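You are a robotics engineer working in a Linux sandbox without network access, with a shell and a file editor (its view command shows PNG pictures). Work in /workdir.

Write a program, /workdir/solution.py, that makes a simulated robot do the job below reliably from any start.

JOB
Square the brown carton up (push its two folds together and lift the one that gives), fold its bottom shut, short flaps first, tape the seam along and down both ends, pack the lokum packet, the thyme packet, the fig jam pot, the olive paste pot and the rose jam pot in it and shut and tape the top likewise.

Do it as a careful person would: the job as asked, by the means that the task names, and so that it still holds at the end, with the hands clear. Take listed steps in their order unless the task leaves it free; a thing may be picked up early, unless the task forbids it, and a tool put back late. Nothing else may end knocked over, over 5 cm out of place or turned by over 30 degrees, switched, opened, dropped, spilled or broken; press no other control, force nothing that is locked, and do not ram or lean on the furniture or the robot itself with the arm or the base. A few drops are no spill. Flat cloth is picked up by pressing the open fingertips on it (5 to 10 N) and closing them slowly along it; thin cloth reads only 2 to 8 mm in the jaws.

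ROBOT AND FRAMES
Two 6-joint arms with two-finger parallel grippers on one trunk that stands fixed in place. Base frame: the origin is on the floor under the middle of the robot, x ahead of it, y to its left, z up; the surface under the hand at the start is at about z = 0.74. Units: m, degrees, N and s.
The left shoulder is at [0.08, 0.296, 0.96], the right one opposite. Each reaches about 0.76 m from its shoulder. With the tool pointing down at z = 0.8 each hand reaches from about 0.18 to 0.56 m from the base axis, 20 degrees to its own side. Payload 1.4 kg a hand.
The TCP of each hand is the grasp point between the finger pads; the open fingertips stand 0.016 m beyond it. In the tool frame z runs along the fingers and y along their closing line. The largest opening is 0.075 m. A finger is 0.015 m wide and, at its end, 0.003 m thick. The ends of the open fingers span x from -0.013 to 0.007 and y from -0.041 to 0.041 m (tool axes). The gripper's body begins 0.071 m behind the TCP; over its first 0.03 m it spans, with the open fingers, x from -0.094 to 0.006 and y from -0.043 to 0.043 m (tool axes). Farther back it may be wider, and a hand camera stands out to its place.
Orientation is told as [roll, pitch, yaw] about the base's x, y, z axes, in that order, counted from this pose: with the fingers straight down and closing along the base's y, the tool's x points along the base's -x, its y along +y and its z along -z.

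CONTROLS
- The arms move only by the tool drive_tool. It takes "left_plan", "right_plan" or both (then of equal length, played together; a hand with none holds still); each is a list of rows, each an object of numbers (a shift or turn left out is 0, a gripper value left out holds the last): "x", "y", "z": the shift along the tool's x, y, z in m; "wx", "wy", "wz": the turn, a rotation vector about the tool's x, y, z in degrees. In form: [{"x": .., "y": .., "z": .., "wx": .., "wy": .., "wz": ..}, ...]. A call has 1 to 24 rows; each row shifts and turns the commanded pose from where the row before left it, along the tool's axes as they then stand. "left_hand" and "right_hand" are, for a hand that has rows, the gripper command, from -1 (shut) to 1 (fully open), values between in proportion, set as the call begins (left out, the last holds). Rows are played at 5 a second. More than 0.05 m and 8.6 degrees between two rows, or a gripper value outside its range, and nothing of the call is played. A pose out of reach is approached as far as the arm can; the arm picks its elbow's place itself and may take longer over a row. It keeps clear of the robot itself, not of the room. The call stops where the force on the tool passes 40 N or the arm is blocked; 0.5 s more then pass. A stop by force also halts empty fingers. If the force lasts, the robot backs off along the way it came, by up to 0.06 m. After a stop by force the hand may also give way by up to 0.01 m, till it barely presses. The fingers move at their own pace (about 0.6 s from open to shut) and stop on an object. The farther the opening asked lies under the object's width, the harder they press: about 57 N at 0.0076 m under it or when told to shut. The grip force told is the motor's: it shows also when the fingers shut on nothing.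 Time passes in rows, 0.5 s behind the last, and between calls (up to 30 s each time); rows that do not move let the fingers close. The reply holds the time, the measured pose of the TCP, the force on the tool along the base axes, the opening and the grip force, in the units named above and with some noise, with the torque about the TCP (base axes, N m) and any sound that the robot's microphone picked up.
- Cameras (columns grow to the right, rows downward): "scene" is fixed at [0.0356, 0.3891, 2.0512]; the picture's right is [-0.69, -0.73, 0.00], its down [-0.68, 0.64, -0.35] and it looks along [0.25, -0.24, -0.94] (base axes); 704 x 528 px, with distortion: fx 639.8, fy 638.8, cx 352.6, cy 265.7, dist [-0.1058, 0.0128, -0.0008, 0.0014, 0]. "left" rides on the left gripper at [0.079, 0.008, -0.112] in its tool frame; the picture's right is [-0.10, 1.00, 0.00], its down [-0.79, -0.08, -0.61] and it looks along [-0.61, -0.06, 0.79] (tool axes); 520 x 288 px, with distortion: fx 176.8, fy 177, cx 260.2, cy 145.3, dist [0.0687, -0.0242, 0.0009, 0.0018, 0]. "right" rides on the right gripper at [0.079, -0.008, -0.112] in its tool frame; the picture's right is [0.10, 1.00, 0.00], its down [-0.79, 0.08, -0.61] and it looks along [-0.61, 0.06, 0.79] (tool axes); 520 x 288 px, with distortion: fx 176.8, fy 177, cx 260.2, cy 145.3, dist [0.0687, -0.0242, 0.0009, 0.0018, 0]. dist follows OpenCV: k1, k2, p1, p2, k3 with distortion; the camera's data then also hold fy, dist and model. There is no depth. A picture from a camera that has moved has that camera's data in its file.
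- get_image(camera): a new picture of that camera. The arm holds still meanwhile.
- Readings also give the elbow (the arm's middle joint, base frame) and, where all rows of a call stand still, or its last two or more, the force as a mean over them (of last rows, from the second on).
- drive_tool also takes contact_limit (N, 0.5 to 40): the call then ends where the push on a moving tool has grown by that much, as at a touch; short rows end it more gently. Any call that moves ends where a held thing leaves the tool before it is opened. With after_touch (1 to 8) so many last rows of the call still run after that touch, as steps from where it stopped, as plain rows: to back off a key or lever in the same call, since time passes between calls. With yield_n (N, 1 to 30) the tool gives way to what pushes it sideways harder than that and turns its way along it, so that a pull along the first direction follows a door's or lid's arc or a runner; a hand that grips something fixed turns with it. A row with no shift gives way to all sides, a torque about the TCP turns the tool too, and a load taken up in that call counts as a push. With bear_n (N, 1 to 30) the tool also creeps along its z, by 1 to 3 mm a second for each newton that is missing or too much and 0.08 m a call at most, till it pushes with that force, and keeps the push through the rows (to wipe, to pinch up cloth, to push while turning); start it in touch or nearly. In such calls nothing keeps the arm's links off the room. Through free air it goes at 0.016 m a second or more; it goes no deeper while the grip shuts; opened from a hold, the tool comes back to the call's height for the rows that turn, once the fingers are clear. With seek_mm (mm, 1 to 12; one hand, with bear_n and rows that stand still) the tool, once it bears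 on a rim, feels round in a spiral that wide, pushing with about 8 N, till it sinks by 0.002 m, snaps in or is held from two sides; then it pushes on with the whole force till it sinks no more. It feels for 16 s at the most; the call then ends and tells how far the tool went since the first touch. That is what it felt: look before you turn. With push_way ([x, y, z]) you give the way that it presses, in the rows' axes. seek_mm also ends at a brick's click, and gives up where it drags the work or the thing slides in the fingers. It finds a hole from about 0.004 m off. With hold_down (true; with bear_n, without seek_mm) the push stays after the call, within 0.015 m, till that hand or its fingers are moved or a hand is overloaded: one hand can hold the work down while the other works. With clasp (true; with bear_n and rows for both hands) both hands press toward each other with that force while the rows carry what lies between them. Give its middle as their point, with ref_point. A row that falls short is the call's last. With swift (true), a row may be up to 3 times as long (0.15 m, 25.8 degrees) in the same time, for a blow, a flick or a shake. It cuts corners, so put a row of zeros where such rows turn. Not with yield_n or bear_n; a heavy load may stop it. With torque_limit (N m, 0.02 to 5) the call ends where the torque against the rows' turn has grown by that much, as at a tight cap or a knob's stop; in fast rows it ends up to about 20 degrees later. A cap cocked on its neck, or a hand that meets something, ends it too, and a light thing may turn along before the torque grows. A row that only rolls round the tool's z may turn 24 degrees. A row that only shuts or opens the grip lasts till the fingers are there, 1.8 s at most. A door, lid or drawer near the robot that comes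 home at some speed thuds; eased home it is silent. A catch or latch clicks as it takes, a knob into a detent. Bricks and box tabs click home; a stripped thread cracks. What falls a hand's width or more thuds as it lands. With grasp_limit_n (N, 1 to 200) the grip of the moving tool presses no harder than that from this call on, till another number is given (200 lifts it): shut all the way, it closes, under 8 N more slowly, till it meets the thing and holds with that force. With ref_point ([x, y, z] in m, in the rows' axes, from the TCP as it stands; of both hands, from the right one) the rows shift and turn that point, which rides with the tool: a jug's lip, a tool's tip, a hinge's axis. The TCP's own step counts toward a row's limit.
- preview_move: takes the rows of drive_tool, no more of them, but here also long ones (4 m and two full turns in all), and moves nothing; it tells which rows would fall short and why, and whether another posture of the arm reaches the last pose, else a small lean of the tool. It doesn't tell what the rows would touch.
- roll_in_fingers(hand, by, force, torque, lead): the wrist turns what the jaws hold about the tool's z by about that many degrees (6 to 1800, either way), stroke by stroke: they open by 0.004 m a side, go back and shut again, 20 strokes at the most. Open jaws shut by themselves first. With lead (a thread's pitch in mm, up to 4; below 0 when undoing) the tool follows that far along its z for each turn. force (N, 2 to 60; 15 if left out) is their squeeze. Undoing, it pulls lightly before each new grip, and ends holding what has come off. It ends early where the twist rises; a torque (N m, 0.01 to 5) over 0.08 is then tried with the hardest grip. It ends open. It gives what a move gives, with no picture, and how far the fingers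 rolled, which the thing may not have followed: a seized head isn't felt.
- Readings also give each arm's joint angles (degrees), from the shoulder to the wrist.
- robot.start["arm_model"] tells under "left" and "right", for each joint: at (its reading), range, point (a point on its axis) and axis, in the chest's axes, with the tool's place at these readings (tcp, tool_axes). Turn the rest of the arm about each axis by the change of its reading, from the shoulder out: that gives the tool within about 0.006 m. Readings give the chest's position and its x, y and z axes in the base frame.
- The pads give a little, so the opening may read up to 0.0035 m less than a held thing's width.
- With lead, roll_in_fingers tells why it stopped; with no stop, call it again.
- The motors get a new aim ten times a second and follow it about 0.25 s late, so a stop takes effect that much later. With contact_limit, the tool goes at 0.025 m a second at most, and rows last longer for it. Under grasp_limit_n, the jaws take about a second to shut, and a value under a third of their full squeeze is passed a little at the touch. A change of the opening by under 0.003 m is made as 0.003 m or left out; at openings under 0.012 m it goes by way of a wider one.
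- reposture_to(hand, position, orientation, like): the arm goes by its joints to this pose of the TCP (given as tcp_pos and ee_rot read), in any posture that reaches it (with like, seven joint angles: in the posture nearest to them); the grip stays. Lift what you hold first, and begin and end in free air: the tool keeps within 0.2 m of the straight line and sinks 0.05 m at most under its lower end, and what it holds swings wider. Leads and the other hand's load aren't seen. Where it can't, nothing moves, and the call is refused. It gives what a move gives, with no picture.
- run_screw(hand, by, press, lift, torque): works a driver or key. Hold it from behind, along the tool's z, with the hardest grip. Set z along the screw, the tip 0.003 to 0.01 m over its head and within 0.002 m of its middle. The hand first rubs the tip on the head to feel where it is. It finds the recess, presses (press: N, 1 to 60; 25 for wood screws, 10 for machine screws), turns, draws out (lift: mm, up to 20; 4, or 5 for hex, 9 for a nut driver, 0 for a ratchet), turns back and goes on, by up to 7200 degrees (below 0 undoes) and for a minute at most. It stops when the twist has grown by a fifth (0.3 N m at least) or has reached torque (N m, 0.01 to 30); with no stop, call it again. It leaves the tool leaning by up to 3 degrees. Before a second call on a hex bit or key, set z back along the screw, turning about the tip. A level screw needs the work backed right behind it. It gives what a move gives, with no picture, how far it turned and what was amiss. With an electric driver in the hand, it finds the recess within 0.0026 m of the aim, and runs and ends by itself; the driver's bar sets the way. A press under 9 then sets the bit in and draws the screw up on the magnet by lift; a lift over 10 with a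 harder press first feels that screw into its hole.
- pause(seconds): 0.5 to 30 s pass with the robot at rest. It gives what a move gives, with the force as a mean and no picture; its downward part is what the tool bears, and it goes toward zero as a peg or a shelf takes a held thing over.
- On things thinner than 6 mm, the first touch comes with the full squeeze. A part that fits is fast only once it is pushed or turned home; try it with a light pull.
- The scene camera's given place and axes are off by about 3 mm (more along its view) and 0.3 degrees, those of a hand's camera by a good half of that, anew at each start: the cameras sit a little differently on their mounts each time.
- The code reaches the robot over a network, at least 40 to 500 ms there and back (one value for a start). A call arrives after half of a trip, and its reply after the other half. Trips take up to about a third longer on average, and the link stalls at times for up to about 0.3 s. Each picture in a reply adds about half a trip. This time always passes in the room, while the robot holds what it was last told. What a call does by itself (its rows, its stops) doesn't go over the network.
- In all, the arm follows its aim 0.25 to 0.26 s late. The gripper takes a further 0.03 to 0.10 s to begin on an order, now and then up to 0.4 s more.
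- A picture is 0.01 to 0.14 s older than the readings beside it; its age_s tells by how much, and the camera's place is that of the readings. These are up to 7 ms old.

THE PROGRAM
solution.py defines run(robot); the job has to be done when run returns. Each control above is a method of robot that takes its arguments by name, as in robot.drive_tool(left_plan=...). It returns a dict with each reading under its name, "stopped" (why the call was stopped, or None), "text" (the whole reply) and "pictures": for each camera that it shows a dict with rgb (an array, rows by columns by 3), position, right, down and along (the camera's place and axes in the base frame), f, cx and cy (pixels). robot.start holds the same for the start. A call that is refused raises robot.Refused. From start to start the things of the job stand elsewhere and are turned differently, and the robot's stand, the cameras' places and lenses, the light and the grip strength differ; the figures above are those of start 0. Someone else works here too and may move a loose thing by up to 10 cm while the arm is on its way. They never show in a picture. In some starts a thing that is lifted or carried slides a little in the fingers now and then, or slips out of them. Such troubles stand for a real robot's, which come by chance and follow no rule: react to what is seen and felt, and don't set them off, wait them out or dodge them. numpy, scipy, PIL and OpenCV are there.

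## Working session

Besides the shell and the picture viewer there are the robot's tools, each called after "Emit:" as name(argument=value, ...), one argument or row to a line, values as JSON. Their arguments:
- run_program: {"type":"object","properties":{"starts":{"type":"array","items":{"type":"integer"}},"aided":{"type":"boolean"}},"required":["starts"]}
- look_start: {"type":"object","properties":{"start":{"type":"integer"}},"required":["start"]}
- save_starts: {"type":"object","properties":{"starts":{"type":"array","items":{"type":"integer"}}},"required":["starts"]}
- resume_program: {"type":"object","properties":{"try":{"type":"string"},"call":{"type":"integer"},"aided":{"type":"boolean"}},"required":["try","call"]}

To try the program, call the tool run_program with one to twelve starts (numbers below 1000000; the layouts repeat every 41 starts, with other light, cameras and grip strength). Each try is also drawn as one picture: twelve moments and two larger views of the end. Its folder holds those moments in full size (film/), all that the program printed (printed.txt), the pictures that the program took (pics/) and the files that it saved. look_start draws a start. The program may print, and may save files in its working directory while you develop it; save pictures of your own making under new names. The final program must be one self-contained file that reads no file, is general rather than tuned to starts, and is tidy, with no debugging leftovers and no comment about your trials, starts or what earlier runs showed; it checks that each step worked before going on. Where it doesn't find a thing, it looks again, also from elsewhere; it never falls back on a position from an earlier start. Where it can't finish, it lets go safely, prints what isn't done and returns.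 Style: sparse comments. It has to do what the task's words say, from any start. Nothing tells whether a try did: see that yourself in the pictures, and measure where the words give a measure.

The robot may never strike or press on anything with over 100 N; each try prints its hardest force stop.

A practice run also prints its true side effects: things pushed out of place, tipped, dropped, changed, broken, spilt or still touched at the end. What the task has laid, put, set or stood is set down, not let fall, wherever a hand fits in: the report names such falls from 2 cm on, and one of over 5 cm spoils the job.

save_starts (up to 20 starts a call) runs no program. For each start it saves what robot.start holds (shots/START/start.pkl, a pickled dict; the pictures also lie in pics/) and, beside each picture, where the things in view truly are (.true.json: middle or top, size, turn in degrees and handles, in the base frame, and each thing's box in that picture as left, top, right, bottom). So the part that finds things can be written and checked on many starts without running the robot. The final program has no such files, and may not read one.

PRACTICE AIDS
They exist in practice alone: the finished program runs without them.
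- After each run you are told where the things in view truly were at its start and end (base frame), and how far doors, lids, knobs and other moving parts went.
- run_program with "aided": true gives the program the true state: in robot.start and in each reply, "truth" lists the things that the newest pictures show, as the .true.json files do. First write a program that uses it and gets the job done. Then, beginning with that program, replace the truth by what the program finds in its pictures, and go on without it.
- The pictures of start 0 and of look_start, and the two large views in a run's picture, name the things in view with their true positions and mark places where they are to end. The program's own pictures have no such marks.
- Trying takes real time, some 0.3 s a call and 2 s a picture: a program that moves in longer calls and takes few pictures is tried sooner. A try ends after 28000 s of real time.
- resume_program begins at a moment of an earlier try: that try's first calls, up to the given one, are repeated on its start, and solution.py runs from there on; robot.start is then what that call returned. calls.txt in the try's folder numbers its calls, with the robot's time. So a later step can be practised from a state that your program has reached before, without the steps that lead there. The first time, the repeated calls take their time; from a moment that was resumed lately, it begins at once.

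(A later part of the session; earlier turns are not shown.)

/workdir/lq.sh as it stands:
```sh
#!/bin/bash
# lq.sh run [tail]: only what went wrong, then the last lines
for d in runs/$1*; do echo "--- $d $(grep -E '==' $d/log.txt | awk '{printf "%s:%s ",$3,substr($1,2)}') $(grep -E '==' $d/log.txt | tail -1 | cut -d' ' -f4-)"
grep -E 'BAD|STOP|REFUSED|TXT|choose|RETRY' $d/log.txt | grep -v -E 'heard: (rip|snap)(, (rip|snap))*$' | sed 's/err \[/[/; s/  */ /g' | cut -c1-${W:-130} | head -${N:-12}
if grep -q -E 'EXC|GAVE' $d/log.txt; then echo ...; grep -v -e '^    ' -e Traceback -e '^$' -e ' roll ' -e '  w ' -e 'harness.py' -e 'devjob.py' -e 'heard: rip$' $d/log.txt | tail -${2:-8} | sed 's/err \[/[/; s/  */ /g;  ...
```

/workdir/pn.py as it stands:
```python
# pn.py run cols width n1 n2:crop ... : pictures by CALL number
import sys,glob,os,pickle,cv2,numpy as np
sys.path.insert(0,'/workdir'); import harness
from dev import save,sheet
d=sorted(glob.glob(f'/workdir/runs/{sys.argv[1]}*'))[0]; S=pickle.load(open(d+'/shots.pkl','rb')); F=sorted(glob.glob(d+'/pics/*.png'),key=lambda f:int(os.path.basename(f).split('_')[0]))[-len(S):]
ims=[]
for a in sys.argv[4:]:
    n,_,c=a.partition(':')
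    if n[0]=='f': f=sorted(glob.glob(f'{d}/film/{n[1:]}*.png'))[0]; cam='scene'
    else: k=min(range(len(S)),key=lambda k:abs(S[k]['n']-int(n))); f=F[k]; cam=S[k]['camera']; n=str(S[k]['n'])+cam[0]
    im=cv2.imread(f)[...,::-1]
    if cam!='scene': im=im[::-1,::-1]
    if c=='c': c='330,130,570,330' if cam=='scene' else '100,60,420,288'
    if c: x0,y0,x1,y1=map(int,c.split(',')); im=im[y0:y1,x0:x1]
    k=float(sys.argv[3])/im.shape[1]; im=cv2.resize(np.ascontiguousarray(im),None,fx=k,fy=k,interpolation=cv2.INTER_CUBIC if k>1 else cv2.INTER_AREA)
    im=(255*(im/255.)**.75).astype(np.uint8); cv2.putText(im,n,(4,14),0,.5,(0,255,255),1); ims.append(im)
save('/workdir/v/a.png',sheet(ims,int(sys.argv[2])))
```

Emit:
run_program(
  starts=[21,3,9,8,5,11,12,15],
  aided=true,
)

```text
start 21: the program ran to its end; ended at 1296 s after 820 calls; force stops 0; side effects: none; picture: runs/077_start21/film.png
truly, at the start (base frame, m): lokum packet middle [0.614, 0.168, 0.759], turned 163.0 degrees; brown carton inside top [0.36, -0.247, 0.813], turned -98.0 degrees; thyme packet middle [0.499, 0.203, 0.761], turned 163.0 degrees; fig jam pot middle [0.62, 0.085, 0.765], turned 163.0 degrees; olive paste pot middle [0.544, 0.108, 0.765], turned 163.0 degrees; rose jam pot middle [0.467, 0.131, 0.765], turned 163.0 degrees; brown carton left bottom flap middle [0.327, -0.212, 0.748], turned to 0.0 degrees (shut 90.0, open 0.0); brown carton left wall middle [0.408, -0.224, 0.748], turned to 2.0 degrees (shut 90.0, open 0.0); brown carton front bottom flap middle [0.318, -0.241, 0.742], turned to 0.0 degrees (shut 90.0, open 0.0); brown carton left top flap middle [0.49, -0.236, 0.748], turned to 0.0 degrees (shut 90.0, open 0.0); brown carton front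 top flap middle [0.489, -0.266, 0.742], turned to 0.0 degrees (shut 90.0, open 0.0); brown carton back bottom flap middle [0.298, -0.38, 0.751], turned to 0.0 degrees (shut 90.0, open 0.0); brown carton back wall middle [0.383, -0.392, 0.751], turned to 178.0 degrees (shut 90.0, open 0.0); brown carton right bottom flap middle [0.297, -0.41, 0.744], turned to -0.0 degrees (shut 90.0, open 0.0); brown carton right wall middle [0.379, -0.422, 0.744], turned to 2.0 degrees (shut 90.0, open 0.0); brown carton back top flap middle [0.469, -0.405, 0.751], turned to 0.0 degrees (shut 90.0, open 0.0)
truly, at the end (base frame, m): brown carton middle [0.362, -0.132, 0.792], turned 135.0 degrees; red tape gun middle [0.451, -0.602, 0.769], turned 15.0 degrees
truly, parts that move: brown carton left bottom flap turns from 90 (shut) to 0 (open) degrees: 0 at the start, 0 to 144.7 on the way, 89.7 at the end; brown carton left wall turns from 90 (shut) to 0 (open) degrees: 2 at the start, 2 to 115.5 on the way, 87.2 at the end; brown carton front bottom flap turns from 90 (shut) to 0 (open) degrees: 0 at the start, -3.8 to 90.2 on the way, 90 at the end; brown carton left top flap turns from 90 (shut) to 0 (open) degrees: 0 at the start, -70 to 121 on the way, 90 at the end; brown carton front top flap turns from 90 (shut) to 0 (open) degrees: 0 at the start, -2.8 to 90.2 on the way, 90.2 at the end; brown carton back bottom flap turns from 90 (shut) to 0 (open) degrees: 0 at the start, -2.5 to 90.7 on the way, 90 at the end; brown carton back wall turns from 90 (shut) to 0 (open) degrees: 178 at the start, 64.5 to 178 on the way, 92.8 at the end; brown carton right bottom flap turns from 90 (shut) to 0 (open) degrees: -0 at the start, -0 to 136.5 on the way, 89.7 at the end

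start 3: the program ran to its end; ended at 1206 s after 650 calls; force stops 0; side effects: w gifts was pushed out of place; w fig was dropped, not set down; fig jam pot was let fall 8 cm into its place; picture: runs/077_start3/film.png
truly, at the start (base frame, m): brown carton middle [0.555, -0.207, 0.742], turned -119.0 degrees; lokum packet middle [0.678, 0.186, 0.759], turned 162.0 degrees; brown carton inside top [0.516, -0.186, 0.813], turned -119.0 degrees; thyme packet middle [0.564, 0.223, 0.761], turned 162.0 degrees; fig jam pot middle [0.683, 0.103, 0.765], turned 162.0 degrees; olive paste pot middle [0.607, 0.127, 0.765], turned 162.0 degrees; rose jam pot middle [0.531, 0.152, 0.765], turned 162.0 degrees; brown carton front bottom flap middle [0.479, -0.165, 0.742], turned to 0.0 degrees (shut 90.0, open 0.0); brown carton back bottom flap middle [0.411, -0.287, 0.751], turned to 0.0 degrees (shut 90.0, open 0.0); brown carton left bottom flap middle [0.497, -0.141, 0.748], turned to 0.0 degrees (shut 90.0, open 0.0); brown carton right bottom flap middle [0.4, -0.316, 0.744], turned to -0.0 degrees (shut 90.0, open 0.0); brown carton back wall middle [0.486, -0.33, 0.751], turned to 178.0 degrees (shut 90.0, open 0.0); brown carton left wall middle [0.569, -0.181, 0.748], turned to 2.0 degrees (shut 90.0, open 0.0); brown carton left top flap middle [0.641, -0.221, 0.748], turned to 0.0 degrees (shut 90.0, open 0.0); brown carton front top flap middle [0.63, -0.25, 0.742], turned to 0.0 degrees (shut 90.0, open 0.0); brown carton back top flap middle [0.562, -0.372, 0.751], turned to 0.0 degrees (shut 90.0, open 0.0)
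truly, at the end (base frame, m): brown carton middle [0.347, -0.085, 0.792], turned 134.0 degrees; lokum packet middle [0.334, -0.014, 0.762], turned 133.0 degrees; brown carton inside top [0.398, -0.035, 0.748], turned 134.0 degrees; thyme packet middle [0.372, 0.036, 0.764], turned 139.0 degrees; fig jam pot middle [0.502, 0.002, 0.761], turned 120.0 degrees; olive paste pot middle [0.521, 0.2, 0.765], turned 160.0 degrees; rose jam pot middle [0.445, 0.228, 0.765], turned 160.0 degrees; red tape gun middle [0.523, -0.567, 0.769], turned 30.0 degrees
truly, parts that move: brown carton front bottom flap turns from 90 (shut) to 0 (open) degrees: 0 at the start, -3.6 to 90.4 on the way, 90.2 at the end; brown carton back bottom flap turns from 90 (shut) to 0 (open) degrees: 0 at the start, -2.9 to 90.4 on the way, 90.2 at the end; brown carton left bottom flap turns from 90 (shut) to 0 (open) degrees: 0 at the start, 0 to 139 on the way, 89.8 at the end; brown carton right bottom flap turns from 90 (shut) to 0 (open) degrees: -0 at the start, -0 to 137.3 on the way, 89.8 at the end; brown carton back wall turns from 90 (shut) to 0 (open) degrees: 178 at the start, 66.4 to 178 on the way, 92.8 at the end; brown carton left wall turns from 90 (shut) to 0 (open) degrees: 2 at the start, 2 to 113.6 on the way, 87.2 at the end; brown carton left top flap turns from 90 (shut) to 0 (open) degrees: 0 at the start, -71.6 to 0 on the way, -40.3 at the end; brown carton front top flap turns from 90 (shut) to 0 (open) degrees: 0 at the start, -3.2 to 1.5 on the way, -1.3 at the end
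EXC Trouble(Trouble('the left hand cannot get there'))

start 9: the program ran to its end; ended at 1709 s after 893 calls; force stops 0; side effects: none; picture: runs/077_start9/film.png
truly, at the start (base frame, m): brown carton middle [0.386, -0.129, 0.742], turned -78.0 degrees; lokum packet middle [0.424, 0.166, 0.759], turned 30.0 degrees; brown carton inside top [0.342, -0.138, 0.813], turned -78.0 degrees; thyme packet middle [0.527, 0.226, 0.761], turned 30.0 degrees; fig jam pot middle [0.358, 0.218, 0.765], turned 30.0 degrees; olive paste pot middle [0.428, 0.258, 0.765], turned 30.0 degrees; rose jam pot middle [0.497, 0.298, 0.765], turned 30.0 degrees; brown carton left bottom flap middle [0.299, -0.116, 0.748], turned to 0.0 degrees (shut 90.0, open 0.0); brown carton left wall middle [0.38, -0.099, 0.748], turned to 2.0 degrees (shut 90.0, open 0.0); brown carton front bottom flap middle [0.301, -0.146, 0.742], turned to 0.0 degrees (shut 90.0, open 0.0); brown carton left top flap middle [0.46, -0.083, 0.748], turned to 0.0 degrees (shut 90.0, open 0.0); brown carton front top flap middle [0.47, -0.111, 0.742], turned to 0.0 degrees (shut 90.0, open 0.0); brown carton back bottom flap middle [0.329, -0.283, 0.751], turned to 0.0 degrees (shut 90.0, open 0.0); brown carton back wall middle [0.414, -0.266, 0.751], turned to 178.0 degrees (shut 90.0, open 0.0); brown carton back top flap middle [0.498, -0.248, 0.751], turned to 0.0 degrees (shut 90.0, open 0.0); carton leaflet middle [0.691, -0.16, 0.873], turned -86.0 degrees
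truly, at the end (base frame, m): brown carton middle [0.362, -0.136, 0.792], turned 135.0 degrees; red tape gun middle [0.441, -0.524, 0.769], turned 24.0 degrees
truly, parts that move: brown carton left bottom flap turns from 90 (shut) to 0 (open) degrees: 0 at the start, 0 to 144.8 on the way, 89.7 at the end; brown carton left wall turns from 90 (shut) to 0 (open) degrees: 2 at the start, 2 to 114.7 on the way, 87.2 at the end; brown carton front bottom flap turns from 90 (shut) to 0 (open) degrees: 0 at the start, -2.7 to 90.3 on the way, 90 at the end; brown carton left top flap turns from 90 (shut) to 0 (open) degrees: 0 at the start, -66.4 to 121.9 on the way, 90 at the end; brown carton front top flap turns from 90 (shut) to 0 (open) degrees: 0 at the start, -3.1 to 90.1 on the way, 90.1 at the end; brown carton back bottom flap turns from 90 (shut) to 0 (open) degrees: 0 at the start, -2.7 to 90.4 on the way, 90 at the end; brown carton back wall turns from 90 (shut) to 0 (open) degrees: 178 at the start, 65.3 to 178 on the way, 92.8 at the end; brown carton back top flap turns from 90 (shut) to 0 (open) degrees: 0 at the start, -5.4 to 90.6 on the way, 90.4 at the end

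start 8: the program ran to its end; ended at 1452 s after 960 calls; force stops 0; side effects: none; picture: runs/077_start8/film.png
truly, at the start (base frame, m): brown carton middle [0.303, -0.123, 0.742], turned -87.0 degrees; lokum packet middle [0.338, 0.137, 0.759], turned 19.0 degrees; brown carton inside top [0.258, -0.125, 0.813], turned -87.0 degrees; thyme packet middle [0.452, 0.176, 0.761], turned 19.0 degrees; fig jam pot middle [0.285, 0.201, 0.765], turned 19.0 degrees; olive paste pot middle [0.36, 0.227, 0.765], turned 19.0 degrees; rose jam pot middle [0.436, 0.253, 0.765], turned 19.0 degrees; cream gift tray middle [0.387, 0.196, 0.746], turned 19.0 degrees; brown carton left wall middle [0.301, -0.093, 0.748], turned to 2.0 degrees (shut 90.0, open 0.0); brown carton left top flap middle [0.383, -0.088, 0.748], turned to 0.0 degrees (shut 90.0, open 0.0); brown carton front top flap middle [0.389, -0.118, 0.742], turned to 0.0 degrees (shut 90.0, open 0.0); brown carton left bottom flap middle [0.219, -0.097, 0.748], turned to 0.0 degrees (shut 90.0, open 0.0); brown carton front bottom flap middle [0.216, -0.128, 0.742], turned to 0.0 degrees (shut 90.0, open 0.0); brown carton back wall middle [0.31, -0.262, 0.751], turned to 178.0 degrees (shut 90.0, open 0.0); brown carton back top flap middle [0.397, -0.257, 0.751], turned to 0.0 degrees (shut 90.0, open 0.0); brown carton back bottom flap middle [0.224, -0.267, 0.751], turned to 0.0 degrees (shut 90.0, open 0.0)
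truly, at the end (base frame, m): brown carton middle [0.337, -0.115, 0.792], turned 131.0 degrees
truly, parts that move: brown carton left wall turns from 90 (shut) to 0 (open) degrees: 2 at the start, 2 to 114.5 on the way, 87.2 at the end; brown carton left top flap turns from 90 (shut) to 0 (open) degrees: 0 at the start, -66.3 to 126.2 on the way, 90.1 at the end; brown carton front top flap turns from 90 (shut) to 0 (open) degrees: 0 at the start, -2.8 to 90.4 on the way, 90.3 at the end; brown carton left bottom flap turns from 90 (shut) to 0 (open) degrees: 0 at the start, -0.3 to 150.9 on the way, 89.7 at the end; brown carton front bottom flap turns from 90 (shut) to 0 (open) degrees: 0 at the start, -3.6 to 90.3 on the way, 90 at the end; brown carton back wall turns from 90 (shut) to 0 (open) degrees: 178 at the start, 65.5 to 178 on the way, 92.8 at the end; brown carton back top flap turns from 90 (shut) to 0 (open) degrees: 0 at the start, -3.5 to 90.6 on the way, 90.4 at the end; brown carton back bottom flap turns from 90 (shut) to 0 (open) degrees: 0 at the start, -2.2 to 90.6 on the way, 90 at the end

start 5: the program ran to its end; ended at 1370 s after 863 calls; force stops 0; side effects: none; picture: runs/077_start5/film.png
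truly, at the start (base frame, m): lokum packet middle [0.571, 0.251, 0.759], turned 45.0 degrees; brown carton inside top [0.458, -0.014, 0.813], turned -109.0 degrees; thyme packet middle [0.656, 0.335, 0.761], turned 45.0 degrees; fig jam pot middle [0.494, 0.285, 0.765], turned 45.0 degrees; olive paste pot middle [0.551, 0.341, 0.765], turned 45.0 degrees; rose jam pot middle [0.608, 0.398, 0.765], turned 45.0 degrees; brown carton back bottom flap middle [0.373, -0.133, 0.751], turned to 0.0 degrees (shut 90.0, open 0.0); brown carton front bottom flap middle [0.419, -0.001, 0.742], turned to 0.0 degrees (shut 90.0, open 0.0); brown carton left bottom flap middle [0.433, 0.026, 0.748], turned to 0.0 degrees (shut 90.0, open 0.0); brown carton back wall middle [0.455, -0.161, 0.751], turned to 178.0 degrees (shut 90.0, open 0.0); brown carton left wall middle [0.51, -0.001, 0.748], turned to 2.0 degrees (shut 90.0, open 0.0); brown carton back top flap middle [0.536, -0.19, 0.751], turned to 0.0 degrees (shut 90.0, open 0.0); brown carton front top flap middle [0.582, -0.057, 0.742], turned to 0.0 degrees (shut 90.0, open 0.0); brown carton left top flap middle [0.588, -0.028, 0.748], turned to 0.0 degrees (shut 90.0, open 0.0); cream gift tray middle [0.589, 0.325, 0.746], turned 45.0 degrees
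truly, at the end (base frame, m): brown carton middle [0.368, -0.133, 0.792], turned 136.0 degrees; red tape gun middle [0.553, -0.443, 0.769], turned 3.0 degrees
truly, parts that move: brown carton back bottom flap turns from 90 (shut) to 0 (open) degrees: 0 at the start, -3.9 to 90.6 on the way, 90 at the end; brown carton front bottom flap turns from 90 (shut) to 0 (open) degrees: 0 at the start, -2.8 to 90.3 on the way, 90 at the end; brown carton left bottom flap turns from 90 (shut) to 0 (open) degrees: 0 at the start, -0.2 to 149.9 on the way, 89.7 at the end; brown carton back wall turns from 90 (shut) to 0 (open) degrees: 178 at the start, 64.9 to 178 on the way, 92.8 at the end; brown carton left wall turns from 90 (shut) to 0 (open) degrees: 2 at the start, 2 to 115.1 on the way, 87.2 at the end; brown carton back top flap turns from 90 (shut) to 0 (open) degrees: 0 at the start, -2.4 to 90.6 on the way, 90.3 at the end; brown carton front top flap turns from 90 (shut) to 0 (open) degrees: 0 at the start, -2.8 to 90.3 on the way, 90.3 at the end; brown carton left top flap turns from 90 (shut) to 0 (open) degrees: 0 at the start, -71.9 to 127.1 on the way, 90 at the end

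start 11: the program ran to its end; ended at 1332 s after 850 calls; force stops 0; side effects: none; picture: runs/077_start11/film.png
truly, at the start (base frame, m): brown carton middle [0.376, -0.063, 0.742], turned -103.0 degrees; lokum packet middle [0.319, 0.28, 0.759], turned -46.0 degrees; brown carton inside top [0.333, -0.053, 0.813], turned -103.0 degrees; thyme packet middle [0.403, 0.195, 0.761], turned -46.0 degrees; fig jam pot middle [0.354, 0.356, 0.765], turned -46.0 degrees; olive paste pot middle [0.41, 0.299, 0.765], turned -46.0 degrees; rose jam pot middle [0.466, 0.242, 0.765], turned -46.0 degrees; brown carton left bottom flap middle [0.303, -0.015, 0.748], turned to 0.0 degrees (shut 90.0, open 0.0); brown carton front bottom flap middle [0.292, -0.044, 0.742], turned to 0.0 degrees (shut 90.0, open 0.0); brown carton left wall middle [0.383, -0.034, 0.748], turned to 2.0 degrees (shut 90.0, open 0.0); brown carton back bottom flap middle [0.261, -0.18, 0.751], turned to 0.0 degrees (shut 90.0, open 0.0); brown carton back wall middle [0.346, -0.199, 0.751], turned to 178.0 degrees (shut 90.0, open 0.0); brown carton left top flap middle [0.464, -0.052, 0.748], turned to 0.0 degrees (shut 90.0, open 0.0); brown carton front top flap middle [0.461, -0.082, 0.742], turned to 0.0 degrees (shut 90.0, open 0.0); cream gift tray middle [0.393, 0.262, 0.746], turned -46.0 degrees; brown carton back top flap middle [0.43, -0.219, 0.751], turned to 0.0 degrees (shut 90.0, open 0.0)
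truly, at the end (base frame, m): brown carton middle [0.364, -0.133, 0.792], turned 134.0 degrees; red tape gun middle [0.454, -0.429, 0.769], turned 7.0 degrees; cream gift tray middle [0.396, 0.263, 0.746], turned -46.0 degrees
truly, parts that move: brown carton left bottom flap turns from 90 (shut) to 0 (open) degrees: 0 at the start, 0 to 147.7 on the way, 89.7 at the end; brown carton front bottom flap turns from 90 (shut) to 0 (open) degrees: 0 at the start, -3.4 to 90.3 on the way, 90 at the end; brown carton left wall turns from 90 (shut) to 0 (open) degrees: 2 at the start, 2 to 115.8 on the way, 87.2 at the end; brown carton back bottom flap turns from 90 (shut) to 0 (open) degrees: 0 at the start, -2.8 to 90.7 on the way, 90 at the end; brown carton back wall turns from 90 (shut) to 0 (open) degrees: 178 at the start, 64.2 to 178 on the way, 92.8 at the end; brown carton left top flap turns from 90 (shut) to 0 (open) degrees: 0 at the start, -68.4 to 128.8 on the way, 90 at the end; brown carton front top flap turns from 90 (shut) to 0 (open) degrees: 0 at the start, -2.4 to 90.3 on the way, 90.3 at the end; brown carton back top flap turns from 90 (shut) to 0 (open) degrees: 0 at the start, -5.3 to 90.5 on the way, 90.3 at the end

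start 12: the program ran to its end; ended at 671 s after 382 calls; force stops 0; side effects: w gifts was pushed out of place; picture: runs/077_start12/film.png
truly, at the start (base frame, m): brown carton middle [0.509, -0.209, 0.742], turned -113.0 degrees; lokum packet middle [0.566, 0.074, 0.759], turned 22.0 degrees; brown carton inside top [0.468, -0.192, 0.813], turned -113.0 degrees; thyme packet middle [0.677, 0.118, 0.761], turned 22.0 degrees; fig jam pot middle [0.509, 0.135, 0.765], turned 22.0 degrees; olive paste pot middle [0.583, 0.165, 0.765], turned 22.0 degrees; rose jam pot middle [0.658, 0.194, 0.765], turned 22.0 degrees; brown carton front bottom flap middle [0.429, -0.176, 0.742], turned to 0.0 degrees (shut 90.0, open 0.0); brown carton left bottom flap middle [0.444, -0.15, 0.748], turned to 0.0 degrees (shut 90.0, open 0.0); brown carton back bottom flap middle [0.375, -0.305, 0.751], turned to 0.0 degrees (shut 90.0, open 0.0); brown carton left wall middle [0.52, -0.182, 0.748], turned to 2.0 degrees (shut 90.0, open 0.0); brown carton right bottom flap middle [0.367, -0.334, 0.744], turned to -0.0 degrees (shut 90.0, open 0.0); brown carton back wall middle [0.455, -0.338, 0.751], turned to 178.0 degrees (shut 90.0, open 0.0); brown carton right wall middle [0.443, -0.366, 0.744], turned to 2.0 degrees (shut 90.0, open 0.0); brown carton left top flap middle [0.596, -0.213, 0.748], turned to 0.0 degrees (shut 90.0, open 0.0); brown carton front top flap middle [0.588, -0.243, 0.742], turned to 0.0 degrees (shut 90.0, open 0.0)
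truly, at the end (base frame, m): brown carton middle [0.384, -0.147, 0.861], turned -34.0 degrees; lokum packet middle [0.462, 0.226, 0.759], turned -23.0 degrees; fig jam pot middle [0.465, 0.309, 0.765], turned -23.0 degrees; olive paste pot middle [0.538, 0.278, 0.765], turned -23.0 degrees; rose jam pot middle [0.612, 0.246, 0.765], turned -23.0 degrees; red tape gun middle [0.611, -0.584, 0.769], turned 11.0 degrees
truly, parts that move: brown carton front bottom flap turns from 90 (shut) to 0 (open) degrees: 0 at the start, -2.9 to 78.8 on the way, 45.7 at the end; brown carton left bottom flap turns from 90 (shut) to 0 (open) degrees: 0 at the start, 0 to 140 on the way, 88.5 at the end; brown carton back bottom flap turns from 90 (shut) to 0 (open) degrees: 0 at the start, -2.6 to 90.5 on the way, 53.3 at the end; brown carton left wall turns from 90 (shut) to 0 (open) degrees: 2 at the start, 2 to 114.7 on the way, 87.2 at the end; brown carton right bottom flap turns from 90 (shut) to 0 (open) degrees: -0 at the start, -0 to 136.9 on the way, 89.5 at the end; brown carton back wall turns from 90 (shut) to 0 (open) degrees: 178 at the start, 65.3 to 178 on the way, 92.8 at the end; brown carton right wall turns from 90 (shut) to 0 (open) degrees: 2 at the start, 2 to 114.7 on the way, 87.2 at the end; brown carton left top flap turns from 90 (shut) to 0 (open) degrees: 0 at the start, 0 to 0 on the way, -0 at the end
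EXC Trouble(Trouble('the thing does not stay in its place'))

start 15: the program ran to its end; ended at 1458 s after 869 calls; force stops 0; side effects: none; picture: runs/077_start15/film.png
truly, at the start (base frame, m): brown carton middle [0.505, -0.197, 0.742], turned -102.0 degrees; lokum packet middle [0.584, 0.092, 0.759], turned 62.0 degrees; brown carton inside top [0.462, -0.188, 0.813], turned -102.0 degrees; thyme packet middle [0.641, 0.197, 0.761], turned 62.0 degrees; fig jam pot middle [0.501, 0.102, 0.765], turned 62.0 degrees; olive paste pot middle [0.539, 0.173, 0.765], turned 62.0 degrees; rose jam pot middle [0.577, 0.243, 0.765], turned 62.0 degrees; brown carton left bottom flap middle [0.431, -0.15, 0.748], turned to 0.0 degrees (shut 90.0, open 0.0); brown carton front bottom flap middle [0.421, -0.179, 0.742], turned to 0.0 degrees (shut 90.0, open 0.0); brown carton back bottom flap middle [0.391, -0.315, 0.751], turned to 0.0 degrees (shut 90.0, open 0.0); brown carton left wall middle [0.512, -0.168, 0.748], turned to 2.0 degrees (shut 90.0, open 0.0); brown carton back wall middle [0.475, -0.334, 0.751], turned to 178.0 degrees (shut 90.0, open 0.0); brown carton left top flap middle [0.592, -0.186, 0.748], turned to 0.0 degrees (shut 90.0, open 0.0); brown carton front top flap middle [0.59, -0.216, 0.742], turned to 0.0 degrees (shut 90.0, open 0.0); brown carton back top flap middle [0.56, -0.352, 0.751], turned to 0.0 degrees (shut 90.0, open 0.0)
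truly, at the end (base frame, m): brown carton middle [0.363, -0.131, 0.792], turned 135.0 degrees; red tape gun middle [0.569, -0.595, 0.769], turned 18.0 degrees
truly, parts that move: brown carton left bottom flap turns from 90 (shut) to 0 (open) degrees: 0 at the start, 0 to 145.1 on the way, 89.7 at the end; brown carton front bottom flap turns from 90 (shut) to 0 (open) degrees: 0 at the start, -2.9 to 90.3 on the way, 90 at the end; brown carton back bottom flap turns from 90 (shut) to 0 (open) degrees: 0 at the start, -2.9 to 90.5 on the way, 90 at the end; brown carton left wall turns from 90 (shut) to 0 (open) degrees: 2 at the start, 2 to 115.6 on the way, 87.2 at the end; brown carton back wall turns from 90 (shut) to 0 (open) degrees: 178 at the start, 64.4 to 178 on the way, 92.8 at the end; brown carton left top flap turns from 90 (shut) to 0 (open) degrees: 0 at the start, -67.3 to 125.4 on the way, 90 at the end; brown carton front top flap turns from 90 (shut) to 0 (open) degrees: 0 at the start, -3.4 to 90.4 on the way, 90.3 at the end; brown carton back top flap turns from 90 (shut) to 0 (open) degrees: 0 at the start, -4.6 to 90.6 on the way, 90.1 at the end
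```

```bash
cd /workdir && sort -k2 -n /tmp/mem.log | tail -1; N=14 W=200 ./lq.sh 077 5
```

```text
10:37:34 3464 33
--- runs/077_start11 0:60 1:79 2:162 3:219 4:289 5:405 6:468 7:603 8:632 9:713 10:807 11:850  t=1332 cpu=85 real=2017 rss=489
#780 TXT right hand out of reach, approached as far as the arm can: row 2 (row 2: the arm would meet the other arm; short by 0.005 m and 1.0 degrees) | heard: snap (18, 23, 11)
--- runs/077_start12 0:61 1:83 2:163 3:219 4:292  t=512 cpu=41 real=771 rss=492
#295 loc tape (611 -584 11.0) err (-90 -14 1.4) BAD 
#301 loc tape (611 -584 11.0) err (-94 -13 2.5) BAD 
#307 RETRY the thing does not stay in its place tape:439/take_gun:322/slide_gun:158/slide:139/approach:67/approach:107 o(427 -89 56.1) 87 46,90,53,88 []
#320 loc tape (611 -584 11.0) err (-70 -9 1.5) BAD 
#326 loc tape (611 -584 11.0) err (-88 -13 1.8) BAD 
#332 RETRY the thing does not stay in its place tape:439/take_gun:322/slide_gun:158/slide:139/approach:67/approach:107 - []
#345 loc tape (611 -584 11.0) err (-89 -13 1.5) BAD 
#351 loc tape (611 -584 11.0) err (-67 -9 1.0) BAD 
#357 RETRY the thing does not stay in its place tape:439/take_gun:322/slide_gun:158/slide:139/approach:67/approach:107 - []
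#370 loc tape (611 -584 11.0) err (-84 -14 0.0) BAD 
#376 loc tape (611 -584 11.0) err (-79 -11 2.5) BAD 
#382 RETRY the thing does not stay in its place tape:439/take_gun:322/slide_gun:158/slide:139/approach:67/approach:107 - []
...
#376 loc tape (611 -584 11.0) err (-79 -11 2.5) BAD 
#379 loc tape (611 -584 11.0) err (-3 7 1.0) 
#382 RETRY the thing does not stay in its place tape:439/take_gun:322/slide_gun:158/slide:139/approach:67/approach:107 - []
 steps.py 688, in do
core.Trouble: the thing does not stay in its place
--- runs/077_start15 0:60 1:81 2:165 3:221 4:291 5:405 6:453 7:617 8:645 9:726 10:823 11:869  t=1458 cpu=89 real=2238 rss=480
#519 STOP stopped in row 1 (left hand): the held thing left the tool; the commanded pose is now the measured one
#522 RETRY what the hand held has slipped out pack:612/pack_good:589/travel:92/move:61/move:50/move:354 s(366 -48 41.1) 93 -1,-38,1,-37 [('lokum packet', [470, 224, 759], -32.0, 0)]
#794 TXT right hand out of reach, approached as far as the arm can: row 4 (row 4: the arm would meet the other arm; short by 0.004 m and 1.0 degrees) | heard: snap, rip, snap (27, 23, 11)
--- runs/077_start21 0:63 1:85 2:172 3:230 4:305 5:401 6:451 7:589 8:618 9:697 10:792 11:820  t=1296 cpu=81 real=1966 rss=494
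#764 TXT right hand out of reach, approached as far as the arm can: row 4 (row 4: the arm would meet the other arm; short by 0.007 m and 2.0 degrees) | heard: snap (20, 23, 11)
--- runs/077_start3 0:59 1:80 2:202 3:258 4:327 5:448 6:494  t=922 cpu=62 real=1335 rss=498
#584 STOP stopped in row 5 (left hand): the held thing left the tool; the commanded pose is now the measured one
#587 RETRY what the hand held has slipped out pack:612/pack_good:589/travel:92/move:61/move:50/move:354 s(382 -27 41.6) 93 -1,-40,1,-37 [('fig jam pot', [502, 2, 761], 120.0, 180)]
#599 loc fig j (502 2 120.0) err (-121 -2 0.0) BAD 
#618 choose (np.float64(-133.11080002216306), 15) [(23, 0, 12), (25, -4, 19), (23, 15, 19)] [ 42. 43. 76. 63. 74. -91.]
#621 RETRY the left hand cannot get there pack:612/pack_good:583/approach:67/approach:101 s(396 -33 44.3) 93 -1,-40,1,-37 []
#633 choose (np.float64(-133.11080002216306), 0) [(23, -4, 11), (26, -6, 15), (23, -4, 11)] [ 50. 43. 75. 63. 89. -83.]
#636 RETRY the left hand cannot get there pack:612/pack_good:583/approach:67/approach:101 - []
#647 choose (np.float64(-133.11080002216306), 0) [(23, -4, 11), (26, -6, 15), (23, -4, 11)] [ 50. 43. 75. 63. 89. -83.]
#650 RETRY the left hand cannot get there pack:612/pack_good:583/approach:67/approach:101 - []
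...
#646 recovered
#647 choose (np.float64(-133.11080002216306), 0) [(23, -4, 11), (26, -6, 15), (23, -4, 11)] [ 50. 43. 75. 63. 89. -83.]
#650 RETRY the left hand cannot get there pack:612/pack_good:583/approach:67/approach:101 - []
 steps.py 688, in do
core.Trouble: the left hand cannot get there
--- runs/077_start5 0:59 1:83 2:152 3:209 4:293 5:411 6:485 7:622 8:649 9:730 10:821 11:863  t=1370 cpu=88 real=2125 rss=498
#381 TXT right hand out of reach, approached as far as the arm can: row 3 (row 3: the arm would meet the other arm; short by 0.005 m and 1.0 degrees) (36, 23, 11)
#382 TXT right hand out of reach, approached as far as the arm can: row 1 (row 1: the arm would meet the other arm; short by 0.012 m and 3.0 degrees) (22, 25, 6)
--- runs/077_start8 0:65 1:83 2:144 3:201 4:274 5:500 6:572 7:706 8:735 9:818 10:915 11:960  t=1452 cpu=92 real=2289 rss=496
#355 TXT right hand out of reach, approached as far as the arm can: row 5 (row 5: the arm would meet the other arm; short by 0.007 m and 2.0 degrees) (43, 21, 11)
#356 TXT right hand out of reach, approached as far as the arm can: row 1 (row 1: the arm would meet the other arm; short by 0.015 m and 4.0 degrees) (13, 23, 11)
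#388 RETRY the tape does not lie right tape:448 o(395 -75 47.2) 87 90,90,90,90 []
#470 TXT right hand out of reach, approached as far as the arm can: row 5 (row 5: the arm would meet the other arm; short by 0.003 m and 1.0 degrees) (49, 23, 11)
#471 TXT right hand out of reach, approached as far as the arm can: row 1 (row 1: the arm would meet the other arm; short by 0.01 m and 3.0 degrees) (17, 23, 11)
--- runs/077_start9 0:61 1:81 2:183 3:240 4:310 5:401 6:449 7:657 8:692 9:772 10:867 11:893  t=1709 cpu=93 real=2576 rss=501
#505 RETRY the carton is not in its place for packing pack:612/pack_good:592 s(397 -93 39.3) 93 -1,-14,1,-18 [('thyme packet', [370, -59, 871], -50.0, 9)]
#840 TXT right hand out of reach, approached as far as the arm can: row 4 (row 4: the arm would meet the other arm; short by 0.008 m and 3.0 degrees) | heard: snap (18, 23, 11)
```

```bash
cd /workdir && awk -F'[# ]' '$2>=574 && $2<=600' runs/077_start3/log.txt | cut -c1-150; echo; awk -F'[# ]' '$2>=486 && $2<=506' runs/077_start9/log.txt | cut -c1-150; grep 'note tape' runs/077_start8/log.txt | head -3; python pn.py 077_start3 3 500 585:c 586 596:c && cp v/a.png v/b1.png; python pn.py 077_start12 3 500 294 295 298 && cp v/a.png v/b2.png;  python pn.py 077_start9 3 500 503:c 504 505 && python -c "
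import cv2,numpy as np
cv2.imwrite('v/a.png',np.vstack([cv2.imread(f) for f in ('v/b1.png','v/b2.png','v/a.png')]))"
```

```text
#575 note left lokum packet [-29, 59, 22] 0 tip [1, -28, 210]
#578 loc fig j (596 173 160.0) err (-8 2 0.0)  
#578 opt pack_good [-28.26, 25.0]
#583   w l 0.0438 15.0 [589, 169, 847] 4
#584   w l 0.0157 0.0 [541, 40, 971] 16
#584   STOP stopped in row 5 (left hand): the held thing left the tool; the commanded pose is now the measured one
#587 RETRY what the hand held has slipped out pack:612/pack_good:589/travel:92/move:61/move:50/move:354 s(382 -27 41.6) 93 -1,-40,1,-37 [('fig jam pot
#596 over s(377 -27 41.7) 92 -2,-40,2,-36 true s(382 -27 41.6) 93 -1,-40,1,-37
#599 loc fig j (502 2 120.0) err (-121 -2 0.0) BAD 
#600 recovered

#487 see splay s(397 -93 39.3) 93 -1,-14,1,-18 err [8, 0] [-0.  1.]  
#491 loc thyme (514 255 27.0) err (12 0 0.0)  
#491 opt pack_good [180, 0]
#498   w l 0.043 11.3 [528, 265, 832] 4
#499   w l 0.043 11.5 [388, -87, 1019] 14
#500   w l 0.043 11.4 [382, -70, 892] 14
#502 see pack_good s(397 -93 39.3) 93 -1,-14,1,-18 err [8, -1] [-0.  1.]  
#505 RETRY the carton is not in its place for packing pack:612/pack_good:592 s(397 -93 39.3) 93 -1,-14,1,-18 [('thyme packet', [370, -59, 871], -50.0,
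#506   w l 0.043 11.2 [382, -67, 892] 2
#385 note tape top [[0.59, 0.03, 0.02], [0.63, 0.02, 0.02], [0.33, 0.02, 0.01], [0.61, 0.02, 0.01]]
#406 note tape top [[0.59, 0.02, 0.01], [0.63, 0.02, 0.02], [0.35, 0.03, 0.01], [0.62, 0.02, 0.01]]
#494 note tape top [[0.58, 0.58, 0.45]]
```

View /workdir/v/a.png

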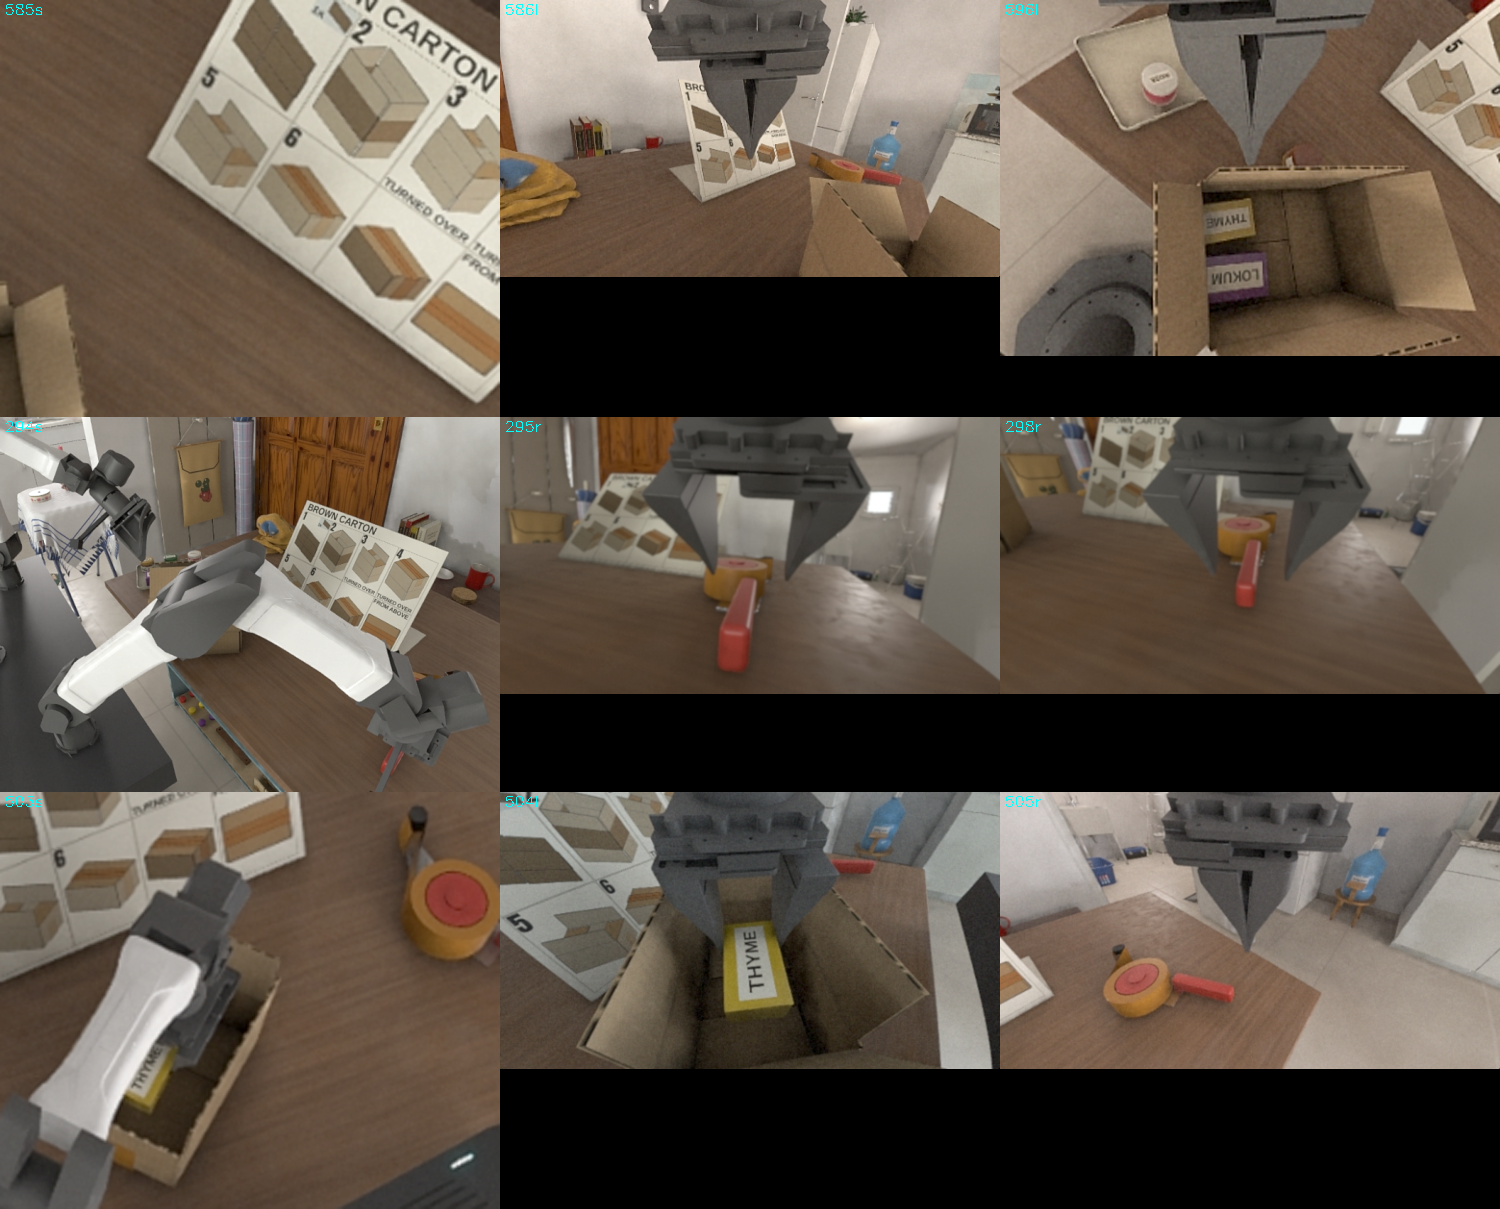

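```bash
cd /workdir && awk -F'[# ]' '$2>=449 && $2<=487' runs/077_start9/log.txt | cut -c1-150;  echo; awk -F'[# ]' '$2>=494 && $2<=535' runs/077_start3/log.txt | grep -e swp -e splay| cut -c1-150; echo; awk -F'[# ]' '$2>=290 && $2<=375' runs/077_start8/log.txt | grep -v -e '  w ' -e 'heard: rip$' | cut -c1-130
```

```text
#449 see tip_over s(368 -61 57.3) 93 1,0,2,1 err [8, -1] [ 0. -1.]  
#449 == 6 t=862 cpu=55 real=1279 rss=501
#454 see take_flap s(368 -61 57.3) 93 1,0,2,1 err [9, -1] [-0. -1.]  
#454 opt take_flap [0, -30, -1]
#466 see shift s(360 -48 41.6) 93 -1,0,1,1 err [9, -1] [ 0. -0.]  
#469 see splay s(360 -48 41.6) 93 -1,0,1,1 err [8, 0] [0. 1.]  
#472 see splay s(360 -48 41.6) 93 -1,0,1,1 err [9, -3] [-0. -1.]  
#474 swp -10 l[0,-3,-1][0,1,0] r[5,0,-2][0,-1,0] gap (95, 29, 28)
#475 swp -25 l[1,-9,1][0,3,-1] r[5,4,-2][-1,-3,0] gap (116, 29, 28)
#476 swp -25 l[1,1,0][0,4,0] r[3,1,-2][-1,-3,1] gap (120, 29, 28)
#477 swp -40 l[1,11,2][0,4,-1] r[-1,1,-1][-2,-3,0] gap (131, 29, 28)
#478 swp -55 l[0,25,-6][-1,2,-3] r[-9,-17,-5][-2,-3,0] gap (133, 29, 28)
#479 swp -55 l[-2,6,-8][0,0,-1] r[-5,-11,-4][-1,0,1] gap (119, 29, 28)
#480 swp -55 l[-2,0,-5][0,0,2] r[0,-1,-3][-1,1,3] gap (114, 29, 28)
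#481 swp -70 l[-2,-6,5][0,-1,3] r[1,9,-1][-1,2,3] gap (115, 29, 28)
#482 swp -70 l[0,-4,3][0,-1,1] r[0,5,-1][-2,1,3] gap (118, 29, 28)
#487 see splay s(397 -93 39.3) 93 -1,-14,1,-18 err [8, 0] [-0.  1.]  

#515 see splay s(393 -32 44.0) 93 -1,-0,1,1 err [-5, 0] [ 0. -0.]  
#518 see splay s(393 -31 44.1) 93 -1,-0,1,1 err [-4, -3] [ 0. -1.]  
#520 swp -10 l[0,0,-2][0,1,0] r[-3,4,2][0,-1,0] gap (79, 29, 28)
#521 swp -25 l[-2,-8,0][0,3,-1] r[-2,3,0][1,-3,-2] gap (102, 29, 28)
#522 swp -40 l[-2,-5,3][0,4,-1] r[-1,4,-2][1,-4,-3] gap (115, 29, 28)
#523 swp -55 l[-1,3,0][1,3,-3] r[-1,4,-3][1,-3,-4] gap (124, 29, 28)
#524 swp -70 l[-1,4,-2][1,2,-3] r[0,4,-1][1,-3,-4] gap (123, 29, 28)
#529 see splay s(389 -27 44.8) 93 -1,-41,1,-38 err [-7, 0] [-0. -0.]  

#292 loc tape  (388 -512 20.0) err (-4 4 -0.8)  
#296 loc tape  (388 -512 20.0) err (-2 7 0.4)  
#305 see hold_flaps o(394 -73 47.1) 87 45,90,53,89 err [-3, 0] [-0.  0.]  
#308 see hold_flaps o(395 -73 47.0) 87 88,90,90,90 err [-2, -1] [-0.  1.]  
#312 spy 363 right o(395 -73 47.0) 87 89,90,90,90 tip [19, -198, 299]
#314 spy 364 right o(395 -73 47.0) 87 89,90,90,90 tip [19, -176, 295]
#316 note gun wall 7.0 -114.5 roller [1, -115, 116] off [7, 4, 2] o(395 -73 47.0) 87 89,90,90,90
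#317 roll [-115, 123] [-1, -113, 122] [0, 1] [5. 0.] 1
#318 roll [-115, 142] [-2, -113, 139] [0, 2] [5. 0.] 1
#319 roll [-115, 154] [-1, -113, 152] [0, 3] [5. 0.] 0
#320 roll [-115, 159] [0, -114, 157] [0, 4] [5. 0.] 1
#322 spy 369 right o(395 -73 47.1) 87 89,90,90,90 tip [18, -170, 343]
#324 spy 371 right o(395 -73 47.1) 87 89,90,90,90 tip [18, -167, 371]
#325 roll [-91, 187] [-1, -76, 189] [-9, -1] [1. 0.] 0
#326 roll [-86, 183] [-5, -72, 185] [-17, -1] [ 2.  -5.5] 1
#327 roll [-72, 184] [1, -64, 185] [-19, -1] [ 2. -7.] 1
#328 roll [-54, 186] [1, -55, 185] [-19, -1] [ 2.  -7.5] 0
#330 note gun top roller [1, -55, 185] off [7, 5, -1] o(395 -72 46.9) 87 90,90,90,90
#332 spy 384 left o(396 -72 47.0) 87 90,90,90,90 tip [0, 71, 197]
#334 spy 385 left o(396 -72 47.0) 87 90,90,90,90 tip [122, 71, 234]
#335 roll [-20, 185] [2, -29, 184] [-13, -1] [ 1.5 -8. ] 1
#336 roll [20, 184] [5, 16, 184] [-11, -1] [ 1.5 -8. ] 1
#337 roll [55, 184] [4, 55, 184] [-11, -1] [ 1.5 -7.5] 0
#338   TXT heard: snap
#338 roll [80, 184] [1, 79, 183] [-11, -1] [ 1.5 -6.5] 0
#340 spy 388 left o(395 -72 47.2) 87 90,90,90,90 tip [1, -27, 181]
#343 note gun end roller [1, 80, 183] off [8, 3, -3] o(395 -72 47.2) 87 90,90,90,90
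#344 roll [86, 183] [0, 86, 184] [-10, -1] [ 1.5 -4.8] 0
#345 roll [94, 183] [0, 95, 184] [-11, -1] [ 1.5 -4.8] 0
#346 roll [102, 183] [2, 117, 163] [-16, -1] [ 1.5 -4.8] 0
#347 roll [123, 159] [3, 131, 144] [-18, 8] [ 1.7 -1.9] 0
#348 roll [118, 153] [0, 113, 151] [-18, 10] [-2.5 -1.5] 0
#349 roll [118, 151] [0, 112, 152] [-18, 9] [-5.5 -0.6] 0
#350 roll [112, 141] [2, 112, 139] [-17, 11] [-6.  -2.5] 0
#351 roll [112, 129] [1, 111, 130] [-17, 11] [-6.  -2.5] 0
#352 roll [112, 117] [0, 112, 119] [-17, 9] [-6.  -2.5] 0
#354 note gun down roller [0, 112, 119] off [6, 5, -4] o(394 -75 47.3) 87 90,90,90,90
#355   TXT right hand out of reach, approached as far as the arm can: row 5 (row 5: the arm would meet the other arm; short by 0.0
#355 roll [112, 117] [3, 112, 122] [-16, 7] [-4.  0.] 0
#356   TXT right hand out of reach, approached as far as the arm can: row 1 (row 1: the arm would meet the other arm; short by 0.0
#356 roll [112, 117] [3, 112, 122] [-15, 4] [-4.  0.] 0
#358 spy 410 left o(394 -75 47.1) 87 90,90,90,90 tip [-5, -16, 178]
#360 spy 411 right o(394 -75 47.1) 87 90,90,90,90 tip [34, 254, 265]
#362 spy 412 left o(395 -75 47.2) 87 90,90,90,90 tip [53, -24, 215]
#366 spy 414 right o(395 -75 47.2) 87 90,90,90,90 tip [18, 244, 368]
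```

```bash
cd /workdir && python pn.py 077_start8 3 500 330 343 378:c && cp v/a.png v/b1.png; grep -e 'gun top' -e 'gun end' runs/077_start8/log.txt | cut -c1-100; python pn.py 076_start9 3 500 347 357 356:c && cp v/a.png v/b2.png;  python pn.py 076_start2 3 500 362 372 371:c && python -c "
import cv2,numpy as np
cv2.imwrite('v/a.png',np.vstack([cv2.imread(f) for f in ('v/b1.png','v/b2.png','v/a.png')]))"
```

```text
#330 note gun top roller [1, -55, 185] off [7, 5, -1] o(395 -72 46.9) 87 90,90,90,90
#343 note gun end roller [1, 80, 183] off [8, 3, -3] o(395 -72 47.2) 87 90,90,90,90
#444 note gun top roller [2, -54, 184] off [2, 5, -1] o(395 -75 47.2) 87 90,90,90,90
#457 note gun end roller [0, 78, 184] off [3, 2, -4] o(395 -74 47.2) 87 90,90,90,90
#859 note gun top roller [4, -59, 121] off [3, 4, -6] s(389 -64 41.1) 93 90,90,90,92
#872 note gun end roller [-1, 79, 117] off [4, -2, -7] s(389 -64 41.1) 93 90,90,90,92
```

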